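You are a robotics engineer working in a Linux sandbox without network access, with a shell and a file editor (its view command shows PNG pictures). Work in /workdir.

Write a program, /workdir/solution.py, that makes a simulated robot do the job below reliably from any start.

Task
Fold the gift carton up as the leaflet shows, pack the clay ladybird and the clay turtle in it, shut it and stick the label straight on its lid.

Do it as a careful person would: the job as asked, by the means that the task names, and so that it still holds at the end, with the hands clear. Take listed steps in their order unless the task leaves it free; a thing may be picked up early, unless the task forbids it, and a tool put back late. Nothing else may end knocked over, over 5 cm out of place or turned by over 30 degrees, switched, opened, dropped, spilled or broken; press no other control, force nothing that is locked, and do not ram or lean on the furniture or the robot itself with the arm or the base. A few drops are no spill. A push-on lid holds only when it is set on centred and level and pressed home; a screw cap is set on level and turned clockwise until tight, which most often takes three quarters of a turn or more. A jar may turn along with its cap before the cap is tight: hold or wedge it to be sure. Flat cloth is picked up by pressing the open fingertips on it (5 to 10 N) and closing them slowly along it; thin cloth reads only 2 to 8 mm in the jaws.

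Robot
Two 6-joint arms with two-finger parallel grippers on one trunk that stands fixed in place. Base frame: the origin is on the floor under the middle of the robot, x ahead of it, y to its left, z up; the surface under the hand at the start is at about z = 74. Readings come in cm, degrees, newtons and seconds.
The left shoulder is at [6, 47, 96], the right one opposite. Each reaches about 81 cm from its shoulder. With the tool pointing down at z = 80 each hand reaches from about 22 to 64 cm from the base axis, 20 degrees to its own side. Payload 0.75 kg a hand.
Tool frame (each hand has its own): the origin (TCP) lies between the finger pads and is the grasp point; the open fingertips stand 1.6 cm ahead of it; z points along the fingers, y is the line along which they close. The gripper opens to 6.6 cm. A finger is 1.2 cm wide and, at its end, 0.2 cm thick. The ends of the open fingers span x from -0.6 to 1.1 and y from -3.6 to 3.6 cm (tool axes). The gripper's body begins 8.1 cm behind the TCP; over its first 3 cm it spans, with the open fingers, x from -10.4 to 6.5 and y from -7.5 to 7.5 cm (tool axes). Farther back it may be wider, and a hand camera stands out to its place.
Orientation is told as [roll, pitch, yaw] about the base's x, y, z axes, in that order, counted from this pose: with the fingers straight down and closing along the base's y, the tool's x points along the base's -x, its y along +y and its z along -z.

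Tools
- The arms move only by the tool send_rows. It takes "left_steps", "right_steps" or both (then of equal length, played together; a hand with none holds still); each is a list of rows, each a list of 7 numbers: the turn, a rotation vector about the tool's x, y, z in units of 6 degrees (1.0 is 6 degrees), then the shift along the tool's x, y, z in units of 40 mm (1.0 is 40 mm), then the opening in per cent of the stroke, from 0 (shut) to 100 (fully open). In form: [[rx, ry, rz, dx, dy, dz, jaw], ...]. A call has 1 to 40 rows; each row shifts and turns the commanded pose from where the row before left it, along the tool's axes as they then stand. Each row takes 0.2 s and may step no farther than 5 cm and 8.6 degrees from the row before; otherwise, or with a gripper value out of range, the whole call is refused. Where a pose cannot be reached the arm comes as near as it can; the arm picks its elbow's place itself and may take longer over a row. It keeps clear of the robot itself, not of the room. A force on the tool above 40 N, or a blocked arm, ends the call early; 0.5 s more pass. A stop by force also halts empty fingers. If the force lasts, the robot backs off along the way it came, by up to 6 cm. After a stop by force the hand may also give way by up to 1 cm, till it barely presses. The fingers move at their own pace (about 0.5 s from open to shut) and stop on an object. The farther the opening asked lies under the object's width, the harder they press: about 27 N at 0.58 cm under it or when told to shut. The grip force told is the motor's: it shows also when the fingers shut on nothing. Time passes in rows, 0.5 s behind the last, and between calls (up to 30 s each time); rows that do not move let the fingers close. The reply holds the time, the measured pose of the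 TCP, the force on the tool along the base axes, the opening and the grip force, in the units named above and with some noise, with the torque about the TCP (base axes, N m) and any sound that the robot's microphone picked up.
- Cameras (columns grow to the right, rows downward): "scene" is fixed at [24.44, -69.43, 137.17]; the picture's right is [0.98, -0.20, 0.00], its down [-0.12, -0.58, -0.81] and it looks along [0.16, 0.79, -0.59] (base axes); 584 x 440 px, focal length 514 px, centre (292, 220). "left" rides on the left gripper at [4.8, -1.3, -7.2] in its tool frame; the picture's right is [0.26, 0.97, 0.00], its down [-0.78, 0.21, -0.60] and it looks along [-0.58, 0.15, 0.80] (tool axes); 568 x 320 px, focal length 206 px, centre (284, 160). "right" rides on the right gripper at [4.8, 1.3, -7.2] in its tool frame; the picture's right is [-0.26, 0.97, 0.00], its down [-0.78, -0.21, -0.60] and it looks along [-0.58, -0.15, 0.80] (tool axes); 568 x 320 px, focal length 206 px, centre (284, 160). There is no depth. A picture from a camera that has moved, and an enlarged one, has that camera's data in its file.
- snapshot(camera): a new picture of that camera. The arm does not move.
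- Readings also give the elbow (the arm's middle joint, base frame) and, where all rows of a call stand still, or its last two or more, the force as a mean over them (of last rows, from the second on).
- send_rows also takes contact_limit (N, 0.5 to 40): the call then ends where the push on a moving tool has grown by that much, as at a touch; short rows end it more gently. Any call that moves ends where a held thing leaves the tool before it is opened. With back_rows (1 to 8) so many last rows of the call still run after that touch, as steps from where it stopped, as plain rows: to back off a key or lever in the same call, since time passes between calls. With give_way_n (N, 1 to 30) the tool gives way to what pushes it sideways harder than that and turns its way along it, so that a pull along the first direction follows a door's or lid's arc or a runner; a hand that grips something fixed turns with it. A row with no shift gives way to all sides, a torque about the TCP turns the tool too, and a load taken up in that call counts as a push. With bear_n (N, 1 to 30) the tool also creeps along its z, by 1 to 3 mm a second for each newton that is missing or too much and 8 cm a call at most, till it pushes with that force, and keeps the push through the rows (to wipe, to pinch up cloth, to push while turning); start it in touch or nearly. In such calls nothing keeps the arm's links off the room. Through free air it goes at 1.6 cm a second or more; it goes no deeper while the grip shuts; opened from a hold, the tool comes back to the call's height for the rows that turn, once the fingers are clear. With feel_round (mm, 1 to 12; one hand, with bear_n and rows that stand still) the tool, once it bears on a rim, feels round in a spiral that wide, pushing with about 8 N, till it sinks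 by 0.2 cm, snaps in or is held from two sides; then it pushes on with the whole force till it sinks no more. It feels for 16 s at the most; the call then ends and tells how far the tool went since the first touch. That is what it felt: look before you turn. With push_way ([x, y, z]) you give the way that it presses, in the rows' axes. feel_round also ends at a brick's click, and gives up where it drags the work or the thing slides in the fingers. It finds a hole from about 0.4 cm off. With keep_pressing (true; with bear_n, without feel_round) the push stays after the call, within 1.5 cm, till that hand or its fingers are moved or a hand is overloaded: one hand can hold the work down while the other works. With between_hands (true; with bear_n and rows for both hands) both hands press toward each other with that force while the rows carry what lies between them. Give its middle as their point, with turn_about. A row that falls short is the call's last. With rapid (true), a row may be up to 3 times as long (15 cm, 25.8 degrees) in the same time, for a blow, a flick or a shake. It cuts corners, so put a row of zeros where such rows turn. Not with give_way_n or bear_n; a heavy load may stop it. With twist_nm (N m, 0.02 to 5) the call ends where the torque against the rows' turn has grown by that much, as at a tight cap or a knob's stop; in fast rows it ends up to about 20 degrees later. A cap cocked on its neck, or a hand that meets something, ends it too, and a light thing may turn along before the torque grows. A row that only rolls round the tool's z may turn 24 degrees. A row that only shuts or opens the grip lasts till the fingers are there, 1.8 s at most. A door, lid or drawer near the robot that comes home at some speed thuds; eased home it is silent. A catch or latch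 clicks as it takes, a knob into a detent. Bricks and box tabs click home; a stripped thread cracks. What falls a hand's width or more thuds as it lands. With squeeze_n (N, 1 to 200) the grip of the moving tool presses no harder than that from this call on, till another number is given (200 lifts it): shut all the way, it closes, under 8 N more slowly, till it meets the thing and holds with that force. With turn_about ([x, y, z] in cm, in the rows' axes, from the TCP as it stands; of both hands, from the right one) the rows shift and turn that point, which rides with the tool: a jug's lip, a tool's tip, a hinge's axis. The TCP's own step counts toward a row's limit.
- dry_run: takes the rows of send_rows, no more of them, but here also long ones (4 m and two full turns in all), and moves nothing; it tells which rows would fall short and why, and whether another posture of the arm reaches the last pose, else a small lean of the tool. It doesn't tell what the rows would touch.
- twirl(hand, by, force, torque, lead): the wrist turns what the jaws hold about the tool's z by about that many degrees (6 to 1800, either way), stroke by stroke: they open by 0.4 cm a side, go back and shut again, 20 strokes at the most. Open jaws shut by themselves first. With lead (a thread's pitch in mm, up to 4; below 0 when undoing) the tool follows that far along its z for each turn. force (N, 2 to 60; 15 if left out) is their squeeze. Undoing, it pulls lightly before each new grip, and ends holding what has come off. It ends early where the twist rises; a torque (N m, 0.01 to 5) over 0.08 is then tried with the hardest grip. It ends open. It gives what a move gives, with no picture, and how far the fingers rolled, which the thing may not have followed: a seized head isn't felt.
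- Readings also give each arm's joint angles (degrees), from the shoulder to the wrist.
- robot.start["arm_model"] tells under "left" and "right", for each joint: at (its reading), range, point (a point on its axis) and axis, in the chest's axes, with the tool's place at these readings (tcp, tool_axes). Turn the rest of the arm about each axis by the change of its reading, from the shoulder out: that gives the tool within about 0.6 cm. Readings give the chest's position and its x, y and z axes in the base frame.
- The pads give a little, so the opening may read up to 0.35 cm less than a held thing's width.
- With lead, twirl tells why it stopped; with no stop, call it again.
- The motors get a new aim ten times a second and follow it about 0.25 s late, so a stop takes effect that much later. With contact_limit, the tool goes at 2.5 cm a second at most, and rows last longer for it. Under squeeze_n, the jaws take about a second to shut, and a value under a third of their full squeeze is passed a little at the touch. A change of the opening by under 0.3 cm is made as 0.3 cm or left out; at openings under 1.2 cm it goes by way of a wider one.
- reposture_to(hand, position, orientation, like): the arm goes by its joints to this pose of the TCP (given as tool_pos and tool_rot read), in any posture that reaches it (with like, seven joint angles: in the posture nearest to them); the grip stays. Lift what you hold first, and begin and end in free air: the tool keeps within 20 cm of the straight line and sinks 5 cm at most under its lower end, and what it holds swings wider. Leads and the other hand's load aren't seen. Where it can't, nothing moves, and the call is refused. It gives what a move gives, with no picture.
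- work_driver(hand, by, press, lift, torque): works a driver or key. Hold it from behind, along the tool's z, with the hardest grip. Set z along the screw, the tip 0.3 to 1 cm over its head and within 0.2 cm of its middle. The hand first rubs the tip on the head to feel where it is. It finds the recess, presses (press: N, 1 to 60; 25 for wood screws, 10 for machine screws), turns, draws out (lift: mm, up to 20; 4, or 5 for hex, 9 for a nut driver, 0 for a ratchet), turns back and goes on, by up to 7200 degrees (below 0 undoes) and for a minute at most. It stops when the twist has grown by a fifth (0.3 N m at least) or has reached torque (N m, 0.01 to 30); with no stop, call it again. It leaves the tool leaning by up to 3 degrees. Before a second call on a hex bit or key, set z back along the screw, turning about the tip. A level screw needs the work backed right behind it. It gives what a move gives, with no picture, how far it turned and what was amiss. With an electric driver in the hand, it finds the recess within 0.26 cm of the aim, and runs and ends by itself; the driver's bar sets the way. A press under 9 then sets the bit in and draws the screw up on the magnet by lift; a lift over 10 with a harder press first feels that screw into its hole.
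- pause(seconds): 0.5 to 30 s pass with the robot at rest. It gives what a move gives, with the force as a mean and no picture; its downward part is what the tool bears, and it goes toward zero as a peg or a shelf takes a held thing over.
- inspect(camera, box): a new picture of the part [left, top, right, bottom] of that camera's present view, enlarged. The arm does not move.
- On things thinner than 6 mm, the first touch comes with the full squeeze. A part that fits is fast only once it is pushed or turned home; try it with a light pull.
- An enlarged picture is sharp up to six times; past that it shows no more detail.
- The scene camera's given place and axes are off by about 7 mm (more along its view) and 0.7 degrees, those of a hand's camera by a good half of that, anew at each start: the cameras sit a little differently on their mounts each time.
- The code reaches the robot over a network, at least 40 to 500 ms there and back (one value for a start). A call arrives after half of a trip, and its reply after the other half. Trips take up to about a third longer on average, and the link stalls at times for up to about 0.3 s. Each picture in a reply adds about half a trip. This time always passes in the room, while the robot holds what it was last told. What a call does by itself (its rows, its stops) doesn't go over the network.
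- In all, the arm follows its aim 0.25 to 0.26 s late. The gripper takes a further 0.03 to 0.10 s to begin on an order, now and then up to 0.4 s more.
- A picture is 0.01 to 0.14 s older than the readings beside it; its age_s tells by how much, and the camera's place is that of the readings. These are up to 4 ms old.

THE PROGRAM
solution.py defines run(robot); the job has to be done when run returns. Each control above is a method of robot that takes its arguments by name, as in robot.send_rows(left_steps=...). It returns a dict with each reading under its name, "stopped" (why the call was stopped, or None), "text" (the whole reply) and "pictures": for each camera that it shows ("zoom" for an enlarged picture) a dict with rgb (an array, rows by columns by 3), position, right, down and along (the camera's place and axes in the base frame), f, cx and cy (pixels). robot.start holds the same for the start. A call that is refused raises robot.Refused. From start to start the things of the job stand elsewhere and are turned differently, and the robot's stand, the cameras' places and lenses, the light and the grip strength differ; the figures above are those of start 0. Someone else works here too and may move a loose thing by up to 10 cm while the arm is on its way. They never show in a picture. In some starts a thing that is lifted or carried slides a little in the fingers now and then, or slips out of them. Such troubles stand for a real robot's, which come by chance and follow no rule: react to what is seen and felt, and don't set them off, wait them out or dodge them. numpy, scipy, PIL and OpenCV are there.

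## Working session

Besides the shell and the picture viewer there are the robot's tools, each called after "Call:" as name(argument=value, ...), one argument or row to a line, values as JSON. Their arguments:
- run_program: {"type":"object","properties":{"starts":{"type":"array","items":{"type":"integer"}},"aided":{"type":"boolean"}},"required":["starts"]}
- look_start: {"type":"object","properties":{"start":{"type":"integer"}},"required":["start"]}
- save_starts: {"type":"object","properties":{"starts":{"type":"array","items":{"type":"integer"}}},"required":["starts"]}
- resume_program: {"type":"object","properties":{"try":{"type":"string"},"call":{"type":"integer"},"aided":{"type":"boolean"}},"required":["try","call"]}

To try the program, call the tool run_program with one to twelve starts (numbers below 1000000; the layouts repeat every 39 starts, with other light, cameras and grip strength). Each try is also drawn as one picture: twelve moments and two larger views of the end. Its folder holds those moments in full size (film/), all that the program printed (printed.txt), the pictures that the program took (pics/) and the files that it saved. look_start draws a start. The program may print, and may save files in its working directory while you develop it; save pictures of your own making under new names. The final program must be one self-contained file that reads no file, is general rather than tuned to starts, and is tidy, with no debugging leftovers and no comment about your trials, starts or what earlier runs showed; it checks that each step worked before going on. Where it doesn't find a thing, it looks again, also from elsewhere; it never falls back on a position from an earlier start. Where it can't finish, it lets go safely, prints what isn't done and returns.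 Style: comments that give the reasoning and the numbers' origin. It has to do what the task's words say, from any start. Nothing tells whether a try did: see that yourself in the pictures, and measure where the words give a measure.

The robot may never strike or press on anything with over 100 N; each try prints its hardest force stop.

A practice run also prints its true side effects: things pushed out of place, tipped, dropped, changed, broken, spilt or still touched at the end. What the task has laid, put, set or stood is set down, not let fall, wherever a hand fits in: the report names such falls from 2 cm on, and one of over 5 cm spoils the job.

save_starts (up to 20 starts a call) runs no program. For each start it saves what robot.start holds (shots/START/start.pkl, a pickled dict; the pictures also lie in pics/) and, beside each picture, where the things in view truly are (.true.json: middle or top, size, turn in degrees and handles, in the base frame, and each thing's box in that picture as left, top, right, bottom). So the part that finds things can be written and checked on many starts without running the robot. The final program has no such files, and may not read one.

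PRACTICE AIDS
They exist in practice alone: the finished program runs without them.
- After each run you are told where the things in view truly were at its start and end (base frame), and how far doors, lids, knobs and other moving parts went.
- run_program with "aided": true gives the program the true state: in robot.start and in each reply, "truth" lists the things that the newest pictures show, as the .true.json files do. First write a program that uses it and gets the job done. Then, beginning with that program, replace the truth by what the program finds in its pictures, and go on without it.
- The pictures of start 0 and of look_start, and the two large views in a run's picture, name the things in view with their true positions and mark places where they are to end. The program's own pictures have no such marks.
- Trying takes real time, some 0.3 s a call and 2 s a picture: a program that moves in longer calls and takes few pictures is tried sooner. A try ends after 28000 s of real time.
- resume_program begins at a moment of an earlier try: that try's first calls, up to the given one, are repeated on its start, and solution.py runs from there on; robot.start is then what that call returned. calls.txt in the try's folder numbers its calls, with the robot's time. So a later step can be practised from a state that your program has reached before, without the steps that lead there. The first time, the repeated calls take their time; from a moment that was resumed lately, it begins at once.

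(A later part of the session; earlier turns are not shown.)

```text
start 97: the program ran to its end; ended at 978 s after 362 calls; force stops 0; side effects: none; picture: runs/080_start97/film.png
truly, at the start (base frame, cm): gift carton middle [28.0, -4.2, 74.7], turned -90.0 degrees; clay ladybird middle [37.4, 23.8, 75.5], turned -30.0 degrees; gift carton inside top [28.4, -4.2, 74.9], turned -90.0 degrees; clay turtle middle [31.9, 34.8, 75.5], turned -32.0 degrees; label middle [38.6, -36.1, 82.1], turned -90.0 degrees; gift carton right back ear middle [35.7, -14.3, 74.7], turned to 0.0 degrees (shut 90.0, open 0.0); gift carton back wall middle [35.9, -4.1, 74.7], turned to -0.0 degrees (shut 90.0, open 0.0); blue craft board middle [35.5, -4.1, 74.3], turned -90.0 degrees; gift carton right outer wall middle [28.0, -15.5, 74.7], turned to 0.0 degrees (shut 90.0, open 0.0); gift carton left inner wall middle [28.0, 13.6, 74.7], turned to -0.0 degrees (shut 90.0, open 0.0); gift carton right wall top middle [28.0, -18.7, 74.7], turned to -0.0 degrees (shut 90.0, open 0.0); gift carton right lid wing middle [43.6, -13.5, 74.7], turned to 0.0 degrees (shut 90.0, open 0.0); gift carton left wall top middle [28.0, 10.4, 74.7], turned to -0.0 degrees (shut 90.0, open 0.0); gift carton lid middle [43.6, -4.1, 74.7], turned to -0.0 degrees (shut 90.0, open 0.0); gift carton left back ear middle [35.7, 6.0, 74.7], turned to 0.0 degrees (shut 90.0, open 0.0); gift carton right inner wall middle [28.0, -21.9, 74.7], turned to -0.0 degrees (shut 90.0, open 0.0)
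truly, at the end (base frame, cm): gift carton inside top [38.3, 5.4, 74.9], turned -80.0 degrees; label middle [37.9, 3.4, 80.6], turned -80.0 degrees; gift carton lid middle [37.9, 5.3, 80.4], turned to 91.5 degrees (shut 90.0, open 0.0); gift carton left wall top middle [36.5, 13.2, 80.6], turned to 94.1 degrees (shut 90.0, open 0.0); gift carton right wall top middle [39.3, -2.6, 80.6], turned to 93.8 degrees (shut 90.0, open 0.0); gift carton back wall middle [42.7, 6.1, 77.7], turned to 91.3 degrees (shut 90.0, open 0.0); gift carton right lid wing middle [39.2, -1.4, 78.3], turned to 101.1 degrees (shut 90.0, open 0.0); gift carton tuck flap middle [33.3, 4.5, 77.6], turned to 88.1 degrees (shut 90.0, open 0.0); gift carton front wall middle [33.0, 4.5, 77.7], turned to 89.2 degrees (shut 90.0, open 0.0); gift carton left inner wall middle [36.6, 12.8, 77.7], turned to 85.2 degrees (shut 90.0, open 0.0); gift carton right inner wall middle [39.2, -2.2, 77.7], turned to 85.5 degrees (shut 90.0, open 0.0); gift carton left outer wall middle [36.5, 13.5, 77.7], turned to 89.6 degrees (shut 90.0, open 0.0); gift carton right outer wall middle [39.3, -2.9, 77.7], turned to 89.6 degrees (shut 90.0, open 0.0); blue craft board middle [35.4, -4.1, 74.3], turned -90.0 degrees; label feeder middle [43.1, -36.1, 78.3], turned -90.0 degrees; leaflet middle [70.3, -2.2, 87.3], turned -88.0 degrees
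truly, parts that move: gift carton right back ear turns from 90 (shut) to 0 (open) degrees: 0 at the start, -3.5 to 172 on the way, 89.7 at the end; gift carton back wall turns from 90 (shut) to 0 (open) degrees: -0 at the start, -0 to 137.5 on the way, 91.3 at the end; gift carton right outer wall turns from 90 (shut) to 0 (open) degrees: 0 at the start, -4.7 to 90.9 on the way, 89.6 at the end; gift carton left inner wall turns from 90 (shut) to 0 (open) degrees: -0 at the start, -0.1 to 109.4 on the way, 85.2 at the end; gift carton right wall top turns from 90 (shut) to 0 (open) degrees: -0 at the start, -0 to 95.7 on the way, 93.8 at the end; gift carton right lid wing turns from 90 (shut) to 0 (open) degrees: 0 at the start, -4.2 to 172 on the way, 101.1 at the end; gift carton left wall top turns from 90 (shut) to 0 (open) degrees: -0 at the start, -0.1 to 98.8 on the way, 94.1 at the end; gift carton lid turns from 90 (shut) to 0 (open) degrees: -0 at the start, -12.6 to 91.5 on the way, 91.5 at the end
Done.

start 99: the program ran to its end; ended at 979 s after 375 calls; force stops 1, the hardest at 40 N; side effects: none; picture: runs/080_start99/film.png
truly, at the start (base frame, cm): gift carton middle [33.7, 8.6, 74.7], turned -90.0 degrees; clay ladybird middle [54.2, 34.5, 75.5], turned -157.0 degrees; gift carton inside top [34.1, 8.6, 74.9], turned -90.0 degrees; clay turtle middle [40.0, 47.4, 75.5], turned -40.0 degrees; label middle [44.2, -23.4, 82.1], turned -90.0 degrees; gift carton left inner wall middle [33.7, 26.4, 74.7], turned to -0.0 degrees (shut 90.0, open 0.0); gift carton left wall top middle [33.7, 23.2, 74.7], turned to -0.0 degrees (shut 90.0, open 0.0); gift carton left outer wall middle [33.7, 19.9, 74.7], turned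 to 0.0 degrees (shut 90.0, open 0.0); gift carton right front ear middle [26.0, -1.5, 74.7], turned to -0.0 degrees (shut 90.0, open 0.0); gift carton left back ear middle [41.4, 18.7, 74.7], turned to 0.0 degrees (shut 90.0, open 0.0); gift carton right outer wall middle [33.7, -2.7, 74.7], turned to 0.0 degrees (shut 90.0, open 0.0); gift carton right wall top middle [33.7, -6.0, 74.7], turned to -0.0 degrees (shut 90.0, open 0.0); gift carton right inner wall middle [33.7, -9.2, 74.7], turned to -0.0 degrees (shut 90.0, open 0.0); gift carton left lid wing middle [49.2, 17.9, 74.7], turned to 0.0 degrees (shut 90.0, open 0.0); gift carton front wall middle [25.9, 8.6, 74.7], turned to 0.0 degrees (shut 90.0, open 0.0); gift carton right back ear middle [41.4, -1.5, 74.7], turned to 0.0 degrees (shut 90.0, open 0.0)
truly, at the end (base frame, cm): gift carton inside top [38.1, 10.7, 74.9], turned -80.0 degrees; label middle [38.1, 8.7, 80.6], turned -80.0 degrees; gift carton lid middle [37.8, 10.6, 80.4], turned to 91.5 degrees (shut 90.0, open 0.0); gift carton left wall top middle [36.3, 18.5, 80.6], turned to 94.2 degrees (shut 90.0, open 0.0); gift carton right wall top middle [39.1, 2.7, 80.6], turned to 93.7 degrees (shut 90.0, open 0.0); gift carton back wall middle [42.5, 11.4, 77.7], turned to 91.3 degrees (shut 90.0, open 0.0); gift carton right lid wing middle [39.1, 3.9, 78.3], turned to 100.2 degrees (shut 90.0, open 0.0); gift carton tuck flap middle [33.2, 9.8, 77.6], turned to 88.1 degrees (shut 90.0, open 0.0); gift carton front wall middle [32.9, 9.7, 77.7], turned to 89.2 degrees (shut 90.0, open 0.0); gift carton left inner wall middle [36.4, 18.1, 77.7], turned to 85.0 degrees (shut 90.0, open 0.0); gift carton right inner wall middle [39.1,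 3.1, 77.7], turned to 85.6 degrees (shut 90.0, open 0.0); gift carton right outer wall middle [39.2, 2.4, 77.7], turned to 89.6 degrees (shut 90.0, open 0.0); blue craft board middle [41.1, 8.6, 74.3], turned -90.0 degrees; label feeder middle [48.7, -23.4, 78.3], turned -90.0 degrees; leaflet middle [76.1, 11.0, 87.3], turned -88.0 degrees
truly, parts that move: gift carton left inner wall turns from 90 (shut) to 0 (open) degrees: -0 at the start, -0 to 108.9 on the way, 85 at the end; gift carton left wall top turns from 90 (shut) to 0 (open) degrees: -0 at the start, -0.1 to 98.7 on the way, 94.2 at the end; gift carton left outer wall turns from 90 (shut) to 0 (open) degrees: 0 at the start, -1.8 to 90.6 on the way, 89.6 at the end; gift carton right front ear turns from 90 (shut) to 0 (open) degrees: -0 at the start, -1.3 to 172 on the way, 89.8 at the end; gift carton left back ear turns from 90 (shut) to 0 (open) degrees: 0 at the start, 0 to 172 on the way, 89.4 at the end; gift carton right outer wall turns from 90 (shut) to 0 (open) degrees: 0 at the start, -6.3 to 90.9 on the way, 89.6 at the end; gift carton right wall top turns from 90 (shut) to 0 (open) degrees: -0 at the start, -0 to 95.7 on the way, 93.7 at the end; gift carton right inner wall turns from 90 (shut) to 0 (open) degrees: -0 at the start, -0 to 109.7 on the way, 85.6 at the end
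Done.

start 101: the program ran to its end; ended at 907 s after 367 calls; force stops 0; side effects: none; picture: runs/080_start101/film.png
truly, at the start (base frame, cm): gift carton middle [28.7, -2.8, 74.7], turned -90.0 degrees; clay ladybird middle [42.6, 33.1, 75.5], turned -10.0 degrees; gift carton inside top [29.1, -2.8, 74.9], turned -90.0 degrees; clay turtle middle [36.9, 23.8, 75.5], turned 35.0 degrees; label middle [39.3, -34.8, 82.1], turned -90.0 degrees; gift carton left inner wall middle [28.6, 15.0, 74.7], turned to -0.0 degrees (shut 90.0, open 0.0); gift carton left wall top middle [28.6, 11.8, 74.7], turned to -0.0 degrees (shut 90.0, open 0.0); gift carton left outer wall middle [28.6, 8.5, 74.7], turned to 0.0 degrees (shut 90.0, open 0.0); gift carton left back ear middle [36.3, 7.4, 74.7], turned to 0.0 degrees (shut 90.0, open 0.0); gift carton left lid wing middle [44.1, 6.6, 74.7], turned to 0.0 degrees (shut 90.0, open 0.0); gift carton back wall middle [36.5, -2.8, 74.7], turned to -0.0 degrees (shut 90.0, open 0.0); blue craft board middle [36.2, -2.8, 74.3], turned -90.0 degrees; gift carton right outer wall middle [28.7, -14.1, 74.7], turned to 0.0 degrees (shut 90.0, open 0.0); gift carton right front ear middle [21.0, -12.9, 74.7], turned to -0.0 degrees (shut 90.0, open 0.0); gift carton front wall middle [20.8, -2.8, 74.7], turned to 0.0 degrees (shut 90.0, open 0.0); gift carton right wall top middle [28.7, -17.4, 74.7], turned to -0.0 degrees (shut 90.0, open 0.0)
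truly, at the end (base frame, cm): gift carton inside top [39.0, 6.1, 74.9], turned -79.0 degrees; label middle [38.9, 4.3, 80.6], turned -79.0 degrees; gift carton lid middle [38.7, 6.0, 80.4], turned to 91.5 degrees (shut 90.0, open 0.0); gift carton left wall top middle [37.0, 13.9, 80.6], turned to 93.9 degrees (shut 90.0, open 0.0); gift carton right wall top middle [40.2, -1.8, 80.6], turned to 93.8 degrees (shut 90.0, open 0.0); gift carton back wall middle [43.4, 7.0, 77.7], turned to 91.2 degrees (shut 90.0, open 0.0); gift carton right lid wing middle [40.1, -0.6, 78.3], turned to 100.7 degrees (shut 90.0, open 0.0); gift carton tuck flap middle [34.1, 5.1, 77.6], turned to 88.1 degrees (shut 90.0, open 0.0); gift carton front wall middle [33.8, 5.0, 77.7], turned to 89.2 degrees (shut 90.0, open 0.0); gift carton left inner wall middle [37.1, 13.5, 77.7], turned to 85.4 degrees (shut 90.0, open 0.0); gift carton right inner wall middle [40.1, -1.5, 77.7], turned to 85.5 degrees (shut 90.0, open 0.0); gift carton left outer wall middle [37.0, 14.2, 77.7], turned to 89.5 degrees (shut 90.0, open 0.0); gift carton right outer wall middle [40.3, -2.2, 77.7], turned to 89.6 degrees (shut 90.0, open 0.0); blue craft board middle [36.1, -2.7, 74.3], turned -90.0 degrees; label feeder middle [43.9, -34.7, 78.3], turned -90.0 degrees; leaflet middle [69.8, 3.6, 87.3], turned -91.0 degrees
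truly, parts that move: gift carton left inner wall turns from 90 (shut) to 0 (open) degrees: -0 at the start, -0 to 109.3 on the way, 85.4 at the end; gift carton left wall top turns from 90 (shut) to 0 (open) degrees: -0 at the start, -0 to 98.7 on the way, 93.9 at the end; gift carton left outer wall turns from 90 (shut) to 0 (open) degrees: 0 at the start, -1.4 to 90.3 on the way, 89.5 at the end; gift carton left back ear turns from 90 (shut) to 0 (open) degrees: 0 at the start, -1.5 to 172 on the way, 89.4 at the end; gift carton left lid wing turns from 90 (shut) to 0 (open) degrees: 0 at the start, -5 to 172 on the way, 100.1 at the end; gift carton back wall turns from 90 (shut) to 0 (open) degrees: -0 at the start, -0 to 138.9 on the way, 91.2 at the end; gift carton right outer wall turns from 90 (shut) to 0 (open) degrees: 0 at the start, -5 to 90.2 on the way, 89.6 at the end; gift carton right front ear turns from 90 (shut) to 0 (open) degrees: -0 at the start, -1.3 to 172 on the way, 89.9 at the end
Done.

start 103: the program ran to its end; ended at 913 s after 356 calls; force stops 0; side effects: none; picture: runs/080_start103/film.png
truly, at the start (base frame, cm): gift carton middle [28.4, -5.6, 74.7], turned -91.0 degrees; clay ladybird middle [50.1, 14.5, 75.5], turned 121.0 degrees; gift carton inside top [28.8, -5.6, 74.9], turned -91.0 degrees; clay turtle middle [49.2, 26.4, 75.5], turned 55.0 degrees; label middle [38.6, -37.7, 82.1], turned -91.0 degrees; gift carton right outer wall middle [28.3, -16.9, 74.7], turned to 0.0 degrees (shut 90.0, open 0.0); gift carton right wall top middle [28.2, -20.2, 74.7], turned to -0.0 degrees (shut 90.0, open 0.0); gift carton right back ear middle [36.0, -15.8, 74.7], turned to 0.0 degrees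 (shut 90.0, open 0.0); gift carton right inner wall middle [28.2, -23.4, 74.7], turned to -0.0 degrees (shut 90.0, open 0.0); gift carton right front ear middle [20.6, -15.6, 74.7], turned to -0.0 degrees (shut 90.0, open 0.0); gift carton back wall middle [36.3, -5.7, 74.7], turned to -0.0 degrees (shut 90.0, open 0.0); blue craft board middle [35.9, -5.7, 74.3], turned -91.0 degrees; gift carton left wall top middle [28.6, 9.0, 74.7], turned to -0.0 degrees (shut 90.0, open 0.0); gift carton right lid wing middle [43.8, -15.1, 74.7], turned to 0.0 degrees (shut 90.0, open 0.0); gift carton left outer wall middle [28.5, 5.7, 74.7], turned to 0.0 degrees (shut 90.0, open 0.0); gift carton left inner wall middle [28.6, 12.2, 74.7], turned to -0.0 degrees (shut 90.0, open 0.0)
truly, at the end (base frame, cm): gift carton inside top [39.1, 5.6, 74.9], turned -80.0 degrees; label middle [39.0, 3.6, 80.6], turned -81.0 degrees; gift carton lid middle [38.8, 5.6, 80.4], turned to 91.5 degrees (shut 90.0, open 0.0); gift carton left wall top middle [37.4, 13.5, 80.6], turned to 93.9 degrees (shut 90.0, open 0.0); gift carton right wall top middle [40.1, -2.3, 80.6], turned to 94.0 degrees (shut 90.0, open 0.0); gift carton back wall middle [43.5, 6.4, 77.7], turned to 91.3 degrees (shut 90.0, open 0.0); gift carton right lid wing middle [40.0, -1.1, 78.3], turned to 100.8 degrees (shut 90.0, open 0.0); gift carton tuck flap middle [34.2, 4.8, 77.6], turned to 88.1 degrees (shut 90.0, open 0.0); gift carton front wall middle [33.9, 4.7, 77.7], turned to 89.2 degrees (shut 90.0, open 0.0); gift carton left inner wall middle [37.5, 13.1, 77.7], turned to 85.4 degrees (shut 90.0, open 0.0); gift carton right inner wall middle [40.0, -2.0, 77.7], turned to 85.3 degrees (shut 90.0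, open 0.0); gift carton right outer wall middle [40.1, -2.7, 77.7], turned to 89.6 degrees (shut 90.0, open 0.0); blue craft board middle [35.8, -5.6, 74.3], turned -91.0 degrees; label feeder middle [43.1, -37.7, 78.3], turned -91.0 degrees; leaflet middle [71.4, -1.2, 87.3], turned -86.0 degrees
truly, parts that move: gift carton right outer wall turns from 90 (shut) to 0 (open) degrees: 0 at the start, -5.6 to 90.4 on the way, 89.6 at the end; gift carton right wall top turns from 90 (shut) to 0 (open) degrees: -0 at the start, -0 to 95.6 on the way, 94 at the end; gift carton right back ear turns from 90 (shut) to 0 (open) degrees: 0 at the start, -4.9 to 172 on the way, 89.5 at the end; gift carton right inner wall turns from 90 (shut) to 0 (open) degrees: -0 at the start, -0 to 109.1 on the way, 85.3 at the end; gift carton right front ear turns from 90 (shut) to 0 (open) degrees: -0 at the start, -1.3 to 172 on the way, 89.6 at the end; gift carton back wall turns from 90 (shut) to 0 (open) degrees: -0 at the start, -0 to 138.1 on the way, 91.3 at the end; gift carton left wall top turns from 90 (shut) to 0 (open) degrees: -0 at the start, -1.2 to 98.9 on the way, 93.9 at the end; gift carton right lid wing turns from 90 (shut) to 0 (open) degrees: 0 at the start, -3.5 to 172 on the way, 100.8 at the end
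Done.

start 105: the program ran to its end; ended at 1017 s after 400 calls; force stops 0; side effects: none; picture: runs/080_start105/film.png
truly, at the start (base frame, cm): gift carton middle [29.0, 13.0, 74.7], turned -90.0 degrees; clay ladybird middle [48.0, 34.4, 75.5], turned -73.0 degrees; gift carton inside top [29.4, 13.0, 74.9], turned -90.0 degrees; clay turtle middle [33.6, 38.1, 75.5], turned -106.0 degrees; label middle [39.5, -19.0, 82.1], turned -90.0 degrees; gift carton right back ear middle [36.7, 2.9, 74.7], turned to 0.0 degrees (shut 90.0, open 0.0); gift carton right wall top middle [29.0, -1.6, 74.7], turned to -0.0 degrees (shut 90.0, open 0.0); gift carton right inner wall middle [29.0, -4.8, 74.7], turned to -0.0 degrees (shut 90.0, open 0.0); gift carton right outer wall middle [29.0, 1.7, 74.7], turned to 0.0 degrees (shut 90.0, open 0.0); gift carton right lid wing middle [44.5, 3.7, 74.7], turned to 0.0 degrees (shut 90.0, open 0.0); label feeder middle [44.1, -19.0, 78.3], turned -90.0 degrees; gift carton back wall middle [36.9, 13.0, 74.7], turned to -0.0 degrees (shut 90.0, open 0.0); blue craft board middle [36.5, 13.0, 74.3], turned -90.0 degrees; gift carton lid middle [44.5, 13.0, 74.7], turned to -0.0 degrees (shut 90.0, open 0.0); gift carton front wall middle [21.2, 13.0, 74.7], turned to 0.0 degrees (shut 90.0, open 0.0); gift carton tuck flap middle [51.9, 13.0, 74.7], turned to -0.0 degrees (shut 90.0, open 0.0)
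truly, at the end (base frame, cm): gift carton inside top [38.7, 13.5, 74.9], turned -81.0 degrees; label middle [38.7, 11.4, 80.6], turned -81.0 degrees; gift carton lid middle [38.4, 13.4, 80.4], turned to 91.5 degrees (shut 90.0, open 0.0); gift carton left wall top middle [37.1, 21.4, 80.6], turned to 94.2 degrees (shut 90.0, open 0.0); gift carton right wall top middle [39.7, 5.5, 80.6], turned to 94.1 degrees (shut 90.0, open 0.0); gift carton back wall middle [43.1, 14.2, 77.7], turned to 91.3 degrees (shut 90.0, open 0.0); gift carton right lid wing middle [39.6, 6.8, 78.3], turned to 100.8 degrees (shut 90.0, open 0.0); gift carton tuck flap middle [33.8, 12.7, 77.6], turned to 88.1 degrees (shut 90.0, open 0.0); gift carton front wall middle [33.5, 12.6, 77.7], turned to 89.2 degrees (shut 90.0, open 0.0); gift carton left inner wall middle [37.1, 21.0, 77.7], turned to 85.1 degrees (shut 90.0, open 0.0); gift carton right inner wall middle [39.6, 5.9, 77.7], turned to 85.2 degrees (shut 90.0, open 0.0); gift carton right outer wall middle [39.7, 5.2, 77.7], turned to 89.6 degrees (shut 90.0, open 0.0); blue craft board middle [36.4, 13.0, 74.3], turned -90.0 degrees; label feeder middle [44.1, -19.0, 78.3], turned -90.0 degrees; leaflet middle [71.7, 12.6, 87.3], turned -89.0 degrees
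truly, parts that move: gift carton right back ear turns from 90 (shut) to 0 (open) degrees: 0 at the start, 0 to 172 on the way, 90 at the end; gift carton right wall top turns from 90 (shut) to 0 (open) degrees: -0 at the start, -0 to 95.7 on the way, 94.1 at the end; gift carton right inner wall turns from 90 (shut) to 0 (open) degrees: -0 at the start, -0 to 109.7 on the way, 85.2 at the end; gift carton right outer wall turns from 90 (shut) to 0 (open) degrees: 0 at the start, -5.8 to 90.5 on the way, 89.6 at the end; gift carton right lid wing turns from 90 (shut) to 0 (open) degrees: 0 at the start, -1.7 to 172 on the way, 100.8 at the end; gift carton back wall turns from 90 (shut) to 0 (open) degrees: -0 at the start, -0 to 133.7 on the way, 91.3 at the end; gift carton lid turns from 90 (shut) to 0 (open) degrees: -0 at the start, -11.8 to 91.5 on the way, 91.5 at the end; gift carton front wall turns from 90 (shut) to 0 (open) degrees: 0 at the start, 0 to 141.6 on the way, 89.2 at the end
Done.

start 107: the program ran to its end; ended at 952 s after 355 calls; force stops 0; side effects: none; picture: runs/080_start107/film.png
truly, at the start (base frame, cm): gift carton middle [34.0, -2.0, 74.7], turned -90.0 degrees; clay ladybird middle [51.4, 18.6, 75.5], turned 64.0 degrees; gift carton inside top [34.4, -2.0, 74.9], turned -90.0 degrees; clay turtle middle [53.8, 29.1, 75.5], turned -77.0 degrees; label middle [44.5, -34.0, 82.1], turned -90.0 degrees; gift carton right outer wall middle [34.0, -13.3, 74.7], turned to 0.0 degrees (shut 90.0, open 0.0); gift carton right wall top middle [34.0, -16.6, 74.7], turned to -0.0 degrees (shut 90.0, open 0.0); gift carton right front ear middle [26.3, -12.1, 74.7], turned to -0.0 degrees (shut 90.0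, open 0.0); gift carton right back ear middle [41.7, -12.1, 74.7], turned to 0.0 degrees (shut 90.0, open 0.0); gift carton right inner wall middle [34.0, -19.8, 74.7], turned to -0.0 degrees (shut 90.0, open 0.0); gift carton front wall middle [26.2, -2.0, 74.7], turned to 0.0 degrees (shut 90.0, open 0.0); gift carton back wall middle [41.9, -2.0, 74.7], turned to -0.0 degrees (shut 90.0, open 0.0); blue craft board middle [41.5, -2.0, 74.3], turned -90.0 degrees; gift carton right lid wing middle [49.5, -11.3, 74.7], turned to 0.0 degrees (shut 90.0, open 0.0); gift carton lid middle [49.5, -2.0, 74.7], turned to -0.0 degrees (shut 90.0, open 0.0); paint pan middle [41.5, 91.8, 74.8], turned -92.0 degrees
truly, at the end (base frame, cm): gift carton inside top [37.7, 5.6, 74.9], turned -80.0 degrees; label middle [37.5, 3.5, 80.6], turned -80.0 degrees; gift carton lid middle [37.3, 5.6, 80.4], turned to 91.5 degrees (shut 90.0, open 0.0); gift carton left wall top middle [35.9, 13.5, 80.6], turned to 94.2 degrees (shut 90.0, open 0.0); gift carton right wall top middle [38.6, -2.3, 80.6], turned to 93.9 degrees (shut 90.0, open 0.0); gift carton back wall middle [42.0, 6.4, 77.7], turned to 91.3 degrees (shut 90.0, open 0.0); gift carton right lid wing middle [38.5, -1.1, 78.3], turned to 100.5 degrees (shut 90.0, open 0.0); gift carton front wall middle [32.4, 4.8, 77.7], turned to 89.1 degrees (shut 90.0, open 0.0); gift carton left inner wall middle [36.0, 13.1, 77.7], turned to 85.1 degrees (shut 90.0, open 0.0); gift carton right inner wall middle [38.5, -2.0, 77.7], turned to 85.4 degrees (shut 90.0, open 0.0); gift carton right outer wall middle [38.7, -2.7, 77.7], turned to 89.6 degrees (shut 90.0, open 0.0); blue craft board middle [41.4, -1.9, 74.3], turned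 -90.0 degrees; label feeder middle [49.1, -34.0, 78.3], turned -90.0 degrees; leaflet middle [75.6, -1.9, 87.3], turned -89.0 degrees
truly, parts that move: gift carton right outer wall turns from 90 (shut) to 0 (open) degrees: 0 at the start, -4.8 to 90.5 on the way, 89.6 at the end; gift carton right wall top turns from 90 (shut) to 0 (open) degrees: -0 at the start, -0 to 95.5 on the way, 93.9 at the end; gift carton right front ear turns from 90 (shut) to 0 (open) degrees: -0 at the start, -1.2 to 172 on the way, 89.6 at the end; gift carton right back ear turns from 90 (shut) to 0 (open) degrees: 0 at the start, -2.1 to 172 on the way, 89.6 at the end; gift carton right inner wall turns from 90 (shut) to 0 (open) degrees: -0 at the start, -0 to 109.4 on the way, 85.4 at the end; gift carton front wall turns from 90 (shut) to 0 (open) degrees: 0 at the start, 0 to 139.2 on the way, 89.1 at the end; gift carton back wall turns from 90 (shut) to 0 (open) degrees: -0 at the start, -0 to 136.4 on the way, 91.3 at the end; gift carton right lid wing turns from 90 (shut) to 0 (open) degrees: 0 at the start, -3.3 to 172 on the way, 100.5 at the end
Done.

start 109: the program ran to its end; ended at 910 s after 354 calls; force stops 0; side effects: none; picture: runs/080_start109/film.png
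truly, at the start (base frame, cm): gift carton middle [29.0, 13.0, 74.7], turned -90.0 degrees; clay ladybird middle [35.2, 52.0, 75.5], turned 52.0 degrees; gift carton inside top [29.4, 13.0, 74.9], turned -90.0 degrees; clay turtle middle [44.3, 46.5, 75.5], turned -61.0 degrees; label middle [39.5, -19.0, 82.1], turned -90.0 degrees; gift carton right outer wall middle [29.0, 1.7, 74.7], turned to 0.0 degrees (shut 90.0, open 0.0); gift carton right wall top middle [29.0, -1.6, 74.7], turned to -0.0 degrees (shut 90.0, open 0.0); gift carton right inner wall middle [29.0, -4.8, 74.7], turned to -0.0 degrees (shut 90.0, open 0.0); gift carton right back ear middle [36.7, 2.9, 74.7], turned to 0.0 degrees (shut 90.0, open 0.0); gift carton right front ear middle [21.3, 2.9, 74.7], turned to -0.0 degrees (shut 90.0, open 0.0); gift carton back wall middle [36.9, 13.0, 74.7], turned to -0.0 degrees (shut 90.0, open 0.0); gift carton front wall middle [21.2, 13.0, 74.7], turned to 0.0 degrees (shut 90.0, open 0.0); blue craft board middle [36.5, 13.0, 74.3], turned -90.0 degrees; gift carton right lid wing middle [44.5, 3.7, 74.7], turned to 0.0 degrees (shut 90.0, open 0.0); gift carton lid middle [44.5, 13.0, 74.7], turned to -0.0 degrees (shut 90.0, open 0.0); gift carton left inner wall middle [29.0, 30.8, 74.7], turned to -0.0 degrees (shut 90.0, open 0.0)
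truly, at the end (base frame, cm): gift carton inside top [39.8, 13.2, 74.9], turned -81.0 degrees; label middle [39.8, 11.2, 80.6], turned -82.0 degrees; gift carton lid middle [39.5, 13.2, 80.4], turned to 91.5 degrees (shut 90.0, open 0.0); gift carton left wall top middle [38.2, 21.1, 80.6], turned to 94.2 degrees (shut 90.0, open 0.0); gift carton right wall top middle [40.7, 5.3, 80.6], turned to 93.7 degrees (shut 90.0, open 0.0); gift carton back wall middle [44.2, 13.9, 77.7], turned to 91.3 degrees (shut 90.0, open 0.0); gift carton right lid wing middle [40.6, 6.5, 78.3], turned to 101.2 degrees (shut 90.0, open 0.0); gift carton front wall middle [34.5, 12.4, 77.7], turned to 89.2 degrees (shut 90.0, open 0.0); gift carton left inner wall middle [38.2, 20.7, 77.7], turned to 85.1 degrees (shut 90.0, open 0.0); gift carton right inner wall middle [40.6, 5.6, 77.7], turned to 85.6 degrees (shut 90.0, open 0.0); gift carton left outer wall middle [38.1, 21.4, 77.7], turned to 89.6 degrees (shut 90.0, open 0.0); gift carton right outer wall middle [40.7, 4.9, 77.7], turned to 89.6 degrees (shut 90.0, open 0.0); blue craft board middle [36.4, 13.0, 74.3], turned -90.0 degrees; label feeder middle [44.1, -19.0, 78.3], turned -90.0 degrees; leaflet middle [71.4, 10.5, 87.3], turned -89.0 degrees
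truly, parts that move: gift carton right outer wall turns from 90 (shut) to 0 (open) degrees: 0 at the start, -5.5 to 90.4 on the way, 89.6 at the end; gift carton right wall top turns from 90 (shut) to 0 (open) degrees: -0 at the start, -0 to 95.7 on the way, 93.7 at the end; gift carton right inner wall turns from 90 (shut) to 0 (open) degrees: -0 at the start, -0 to 110.1 on the way, 85.6 at the end; gift carton right back ear turns from 90 (shut) to 0 (open) degrees: 0 at the start, -1.5 to 172 on the way, 90 at the end; gift carton right front ear turns from 90 (shut) to 0 (open) degrees: -0 at the start, -1.2 to 172 on the way, 89.8 at the end; gift carton back wall turns from 90 (shut) to 0 (open) degrees: -0 at the start, -0 to 136.3 on the way, 91.3 at the end; gift carton front wall turns from 90 (shut) to 0 (open) degrees: 0 at the start, 0 to 140.8 on the way, 89.2 at the end; gift carton right lid wing turns from 90 (shut) to 0 (open) degrees: 0 at the start, -2.5 to 172 on the way, 101.2 at the end
Done.

start 112: the program ran to its end; ended at 885 s after 357 calls; force stops 0; side effects: none; picture: runs/080_start112/film.png
truly, at the start (base frame, cm): gift carton middle [38.8, 1.1, 74.7], turned -90.0 degrees; clay ladybird middle [54.9, 38.4, 75.5], turned 79.0 degrees; gift carton inside top [39.2, 1.1, 74.9], turned -90.0 degrees; clay turtle middle [59.3, 20.3, 75.5], turned 49.0 degrees; label middle [49.2, -31.0, 82.1], turned -90.0 degrees; gift carton right inner wall middle [38.7, -16.7, 74.7], turned to -0.0 degrees (shut 90.0, open 0.0); gift carton right wall top middle [38.8, -13.5, 74.7], turned to -0.0 degrees (shut 90.0, open 0.0); gift carton right outer wall middle [38.8, -10.2, 74.7], turned to 0.0 degrees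 (shut 90.0, open 0.0); gift carton right front ear middle [31.1, -9.0, 74.7], turned to -0.0 degrees (shut 90.0, open 0.0); gift carton right back ear middle [46.5, -9.1, 74.7], turned to 0.0 degrees (shut 90.0, open 0.0); gift carton left inner wall middle [38.9, 18.8, 74.7], turned to -0.0 degrees (shut 90.0, open 0.0); gift carton left wall top middle [38.9, 15.6, 74.7], turned to -0.0 degrees (shut 90.0, open 0.0); gift carton right lid wing middle [54.3, -8.4, 74.7], turned to 0.0 degrees (shut 90.0, open 0.0); label feeder middle [53.8, -31.0, 78.3], turned -90.0 degrees; gift carton front wall middle [31.0, 1.1, 74.7], turned to 0.0 degrees (shut 90.0, open 0.0); gift carton left outer wall middle [38.9, 12.4, 74.7], turned to 0.0 degrees (shut 90.0, open 0.0)
truly, at the end (base frame, cm): gift carton inside top [38.4, 5.5, 74.9], turned -80.0 degrees; label middle [38.2, 3.5, 80.6], turned -80.0 degrees; gift carton lid middle [38.0, 5.4, 80.4], turned to 91.5 degrees (shut 90.0, open 0.0); gift carton left wall top middle [36.6, 13.3, 80.6], turned to 93.8 degrees (shut 90.0, open 0.0); gift carton right wall top middle [39.4, -2.5, 80.6], turned to 94.1 degrees (shut 90.0, open 0.0); gift carton back wall middle [42.7, 6.3, 77.7], turned to 91.3 degrees (shut 90.0, open 0.0); gift carton left lid wing middle [36.9, 12.2, 78.3], turned to 100.1 degrees (shut 90.0, open 0.0); gift carton right lid wing middle [39.3, -1.3, 78.3], turned to 100.0 degrees (shut 90.0, open 0.0); gift carton front wall middle [33.1, 4.6, 77.7], turned to 89.1 degrees (shut 90.0, open 0.0); gift carton left inner wall middle [36.6, 12.9, 77.7], turned to 85.5 degrees (shut 90.0, open 0.0); gift carton right inner wall middle [39.3, -2.1, 77.7], turned to 85.2 degrees (shut 90.0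, open 0.0); gift carton left outer wall middle [36.5, 13.6, 77.7], turned to 89.5 degrees (shut 90.0, open 0.0); gift carton right outer wall middle [39.4, -2.8, 77.7], turned to 89.6 degrees (shut 90.0, open 0.0); blue craft board middle [46.2, 1.1, 74.3], turned -90.0 degrees; label feeder middle [53.7, -31.0, 78.3], turned -90.0 degrees; leaflet middle [82.0, 1.4, 87.3], turned -90.0 degrees
truly, parts that move: gift carton right inner wall turns from 90 (shut) to 0 (open) degrees: -0 at the start, -0 to 109.9 on the way, 85.2 at the end; gift carton right wall top turns from 90 (shut) to 0 (open) degrees: -0 at the start, -0 to 95.5 on the way, 94.1 at the end; gift carton right outer wall turns from 90 (shut) to 0 (open) degrees: 0 at the start, -5 to 90.4 on the way, 89.6 at the end; gift carton right front ear turns from 90 (shut) to 0 (open) degrees: -0 at the start, -1.2 to 172 on the way, 89.7 at the end; gift carton right back ear turns from 90 (shut) to 0 (open) degrees: 0 at the start, 0 to 172 on the way, 89.4 at the end; gift carton left inner wall turns from 90 (shut) to 0 (open) degrees: -0 at the start, -0 to 109 on the way, 85.5 at the end; gift carton left wall top turns from 90 (shut) to 0 (open) degrees: -0 at the start, -0.2 to 98.8 on the way, 93.8 at the end; gift carton right lid wing turns from 90 (shut) to 0 (open) degrees: 0 at the start, -1 to 172 on the way, 100 at the end
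Done.

start 113: the program ran to its end; ended at 972 s after 367 calls; force stops 0; side effects: none; picture: runs/080_start113/film.png
truly, at the start (base frame, cm): gift carton middle [28.6, -5.1, 74.7], turned -90.0 degrees; clay ladybird middle [42.0, 31.8, 75.5], turned -106.0 degrees; gift carton inside top [29.0, -5.1, 74.9], turned -90.0 degrees; clay turtle middle [29.0, 32.7, 75.5], turned -77.0 degrees; label middle [39.0, -37.1, 82.1], turned -90.0 degrees; gift carton back wall middle [36.5, -5.1, 74.7], turned to -0.0 degrees (shut 90.0, open 0.0); blue craft board middle [36.1, -5.1, 74.3], turned -90.0 degrees; gift carton right back ear middle [36.3, -15.2, 74.7], turned to 0.0 degrees (shut 90.0, open 0.0); gift carton right outer wall middle [28.5, -16.4, 74.7], turned to 0.0 degrees (shut 90.0, open 0.0); gift carton lid middle [44.1, -5.1, 74.7], turned to -0.0 degrees (shut 90.0, open 0.0); gift carton right lid wing middle [44.1, -14.5, 74.7], turned to 0.0 degrees (shut 90.0, open 0.0); gift carton right wall top middle [28.5, -19.7, 74.7], turned to -0.0 degrees (shut 90.0, open 0.0); gift carton front wall middle [20.8, -5.0, 74.7], turned to 0.0 degrees (shut 90.0, open 0.0); gift carton left back ear middle [36.3, 5.0, 74.7], turned to 0.0 degrees (shut 90.0, open 0.0); gift carton right front ear middle [20.9, -15.2, 74.7], turned to -0.0 degrees (shut 90.0, open 0.0); gift carton right inner wall middle [28.5, -22.8, 74.7], turned to -0.0 degrees (shut 90.0, open 0.0)
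truly, at the end (base frame, cm): gift carton middle [38.7, 5.3, 74.7], turned -81.0 degrees; gift carton inside top [39.1, 5.4, 74.9], turned -81.0 degrees; label middle [39.1, 3.3, 80.6], turned -80.0 degrees; gift carton lid middle [38.7, 5.3, 80.4], turned to 91.5 degrees (shut 90.0, open 0.0); gift carton left wall top middle [37.4, 13.2, 80.6], turned to 94.3 degrees (shut 90.0, open 0.0); gift carton right wall top middle [40.0, -2.6, 80.6], turned to 93.7 degrees (shut 90.0, open 0.0); gift carton back wall middle [43.5, 6.1, 77.7], turned to 91.3 degrees (shut 90.0, open 0.0); gift carton right lid wing middle [40.0, -1.3, 78.3], turned to 101.2 degrees (shut 90.0, open 0.0); gift carton front wall middle [33.8, 4.5, 77.7], turned to 89.1 degrees (shut 90.0, open 0.0); gift carton left inner wall middle [37.5, 12.9, 77.7], turned to 85.0 degrees (shut 90.0, open 0.0); gift carton right inner wall middle [40.0, -2.2, 77.7], turned to 85.6 degrees (shut 90.0, open 0.0); gift carton right outer wall middle [40.1, -2.9, 77.7], turned to 89.6 degrees (shut 90.0, open 0.0); blue craft board middle [36.0, -5.0, 74.3], turned -90.0 degrees; label feeder middle [43.6, -37.1, 78.3], turned -90.0 degrees; leaflet middle [70.3, -1.5, 87.3], turned -89.0 degrees
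truly, parts that move: gift carton back wall turns from 90 (shut) to 0 (open) degrees: -0 at the start, -0 to 136.4 on the way, 91.3 at the end; gift carton right back ear turns from 90 (shut) to 0 (open) degrees: 0 at the start, -1.5 to 172 on the way, 89.7 at the end; gift carton right outer wall turns from 90 (shut) to 0 (open) degrees: 0 at the start, -5.6 to 91.3 on the way, 89.6 at the end; gift carton lid turns from 90 (shut) to 0 (open) degrees: -0 at the start, -9.3 to 91.5 on the way, 91.5 at the end; gift carton right lid wing turns from 90 (shut) to 0 (open) degrees: 0 at the start, -2.1 to 172 on the way, 101.2 at the end; gift carton right wall top turns from 90 (shut) to 0 (open) degrees: -0 at the start, -0 to 95.3 on the way, 93.7 at the end; gift carton front wall turns from 90 (shut) to 0 (open) degrees: 0 at the start, 0 to 138.8 on the way, 89.1 at the end; gift carton left back ear turns from 90 (shut) to 0 (open) degrees: 0 at the start, -1.4 to 172 on the way, 89.4 at the end
Done.
```

```bash
cd /workdir; python3 dev/proof.py 080; grep -n -i "stop" runs/080_start99/calls.txt | cut -c1-260; ls runs/080_start99 | head -20; cat dev/proof.py
```

```text
calls.txt
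film
film.png
pics
printed.txt
solution.py
# proof.py RUN : open box after packing + finished lid, per start
import sys,glob,re,cv2,numpy as np
T=[]
for R in sorted(glob.glob('/workdir/runs/%s_start*'%sys.argv[1]),key=lambda r:int(r.split('start')[1])):
    P=sorted(glob.glob(R+'/pics/*.png')); k=''.join(p.split('_')[-1][0] for p in P)
    i=k.rfind('lrrlrllrrrrr')
    a,b=cv2.imread(P[i])[60:185,205:345],cv2.imread(P[-1])[0:150,190:360]
    a=cv2.resize((255*(a/a.max())**.6).astype(np.uint8),(168,150))
    t=np.hstack([a,b]); cv2.putText(t,R.split('start')[1],(3,16),0,.6,(0,255,255),2); T.append(t)
while len(T)%3: T.append(T[0]*0)
cv2.imwrite('/workdir/dev/packed_%s.png'%sys.argv[1],np.vstack([np.hstack(T[i:i+3]) for i in range(0,len(T),3)]))
```

View /workdir/dev/packed_080.png

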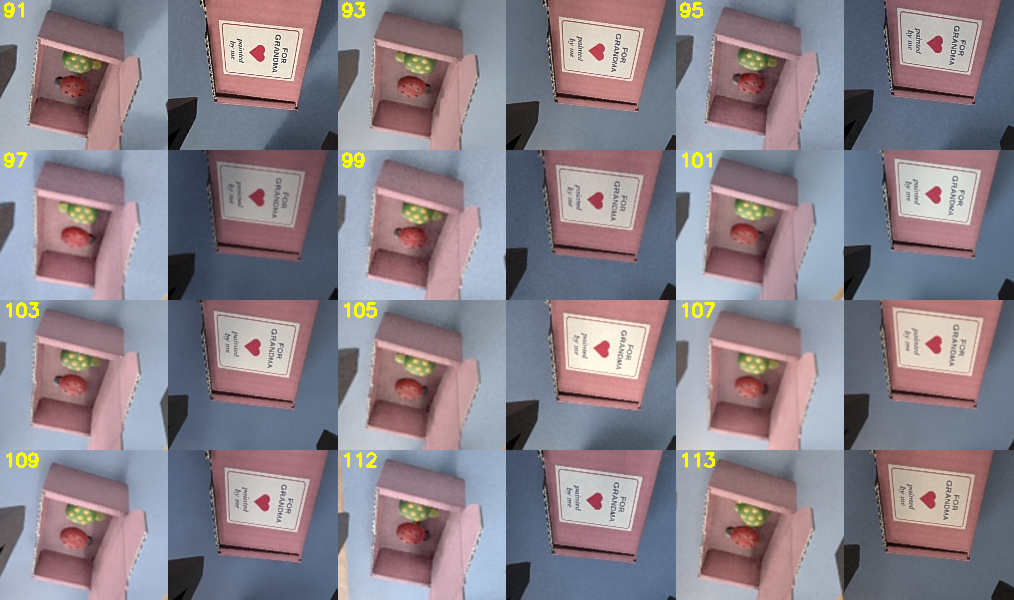

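```bash
cd /workdir && cut -c1-90 runs/080_start99/calls.txt | awk '{a[NR]=$0} /reposture_to/{if(prev==NR-1 && NR>6){print "--"; for(i=NR-5;i<=NR+1;i++) if(i in a) print a[i]} prev=NR}' | head -50; grep -n pause runs/080_start99/calls.txt | cut -c1-60
```

```text
--
70 182.7 s send_rows
71 189.0 s send_rows
72 195.3 s send_rows
73 199.0 s send_rows
74 200.4 s reposture_to
75 201.8 s reposture_to
--
92 247.7 s send_rows
93 249.6 s send_rows
94 254.2 s send_rows
95 257.9 s send_rows
96 258.8 s reposture_to
97 259.7 s reposture_to
--
324 861.8 s snapshot
325 863.1 s send_rows
326 864.4 s send_rows
327 866.8 s send_rows
328 867.7 s reposture_to
329 868.6 s reposture_to
66:66 156.6 s pause
69:69 176.0 s pause
89:89 239.5 s pause
115:115 317.3 s pause
136:136 375.9 s pause
144:144 400.1 s pause
280:280 752.0 s pause
305:305 821.8 s pause
```

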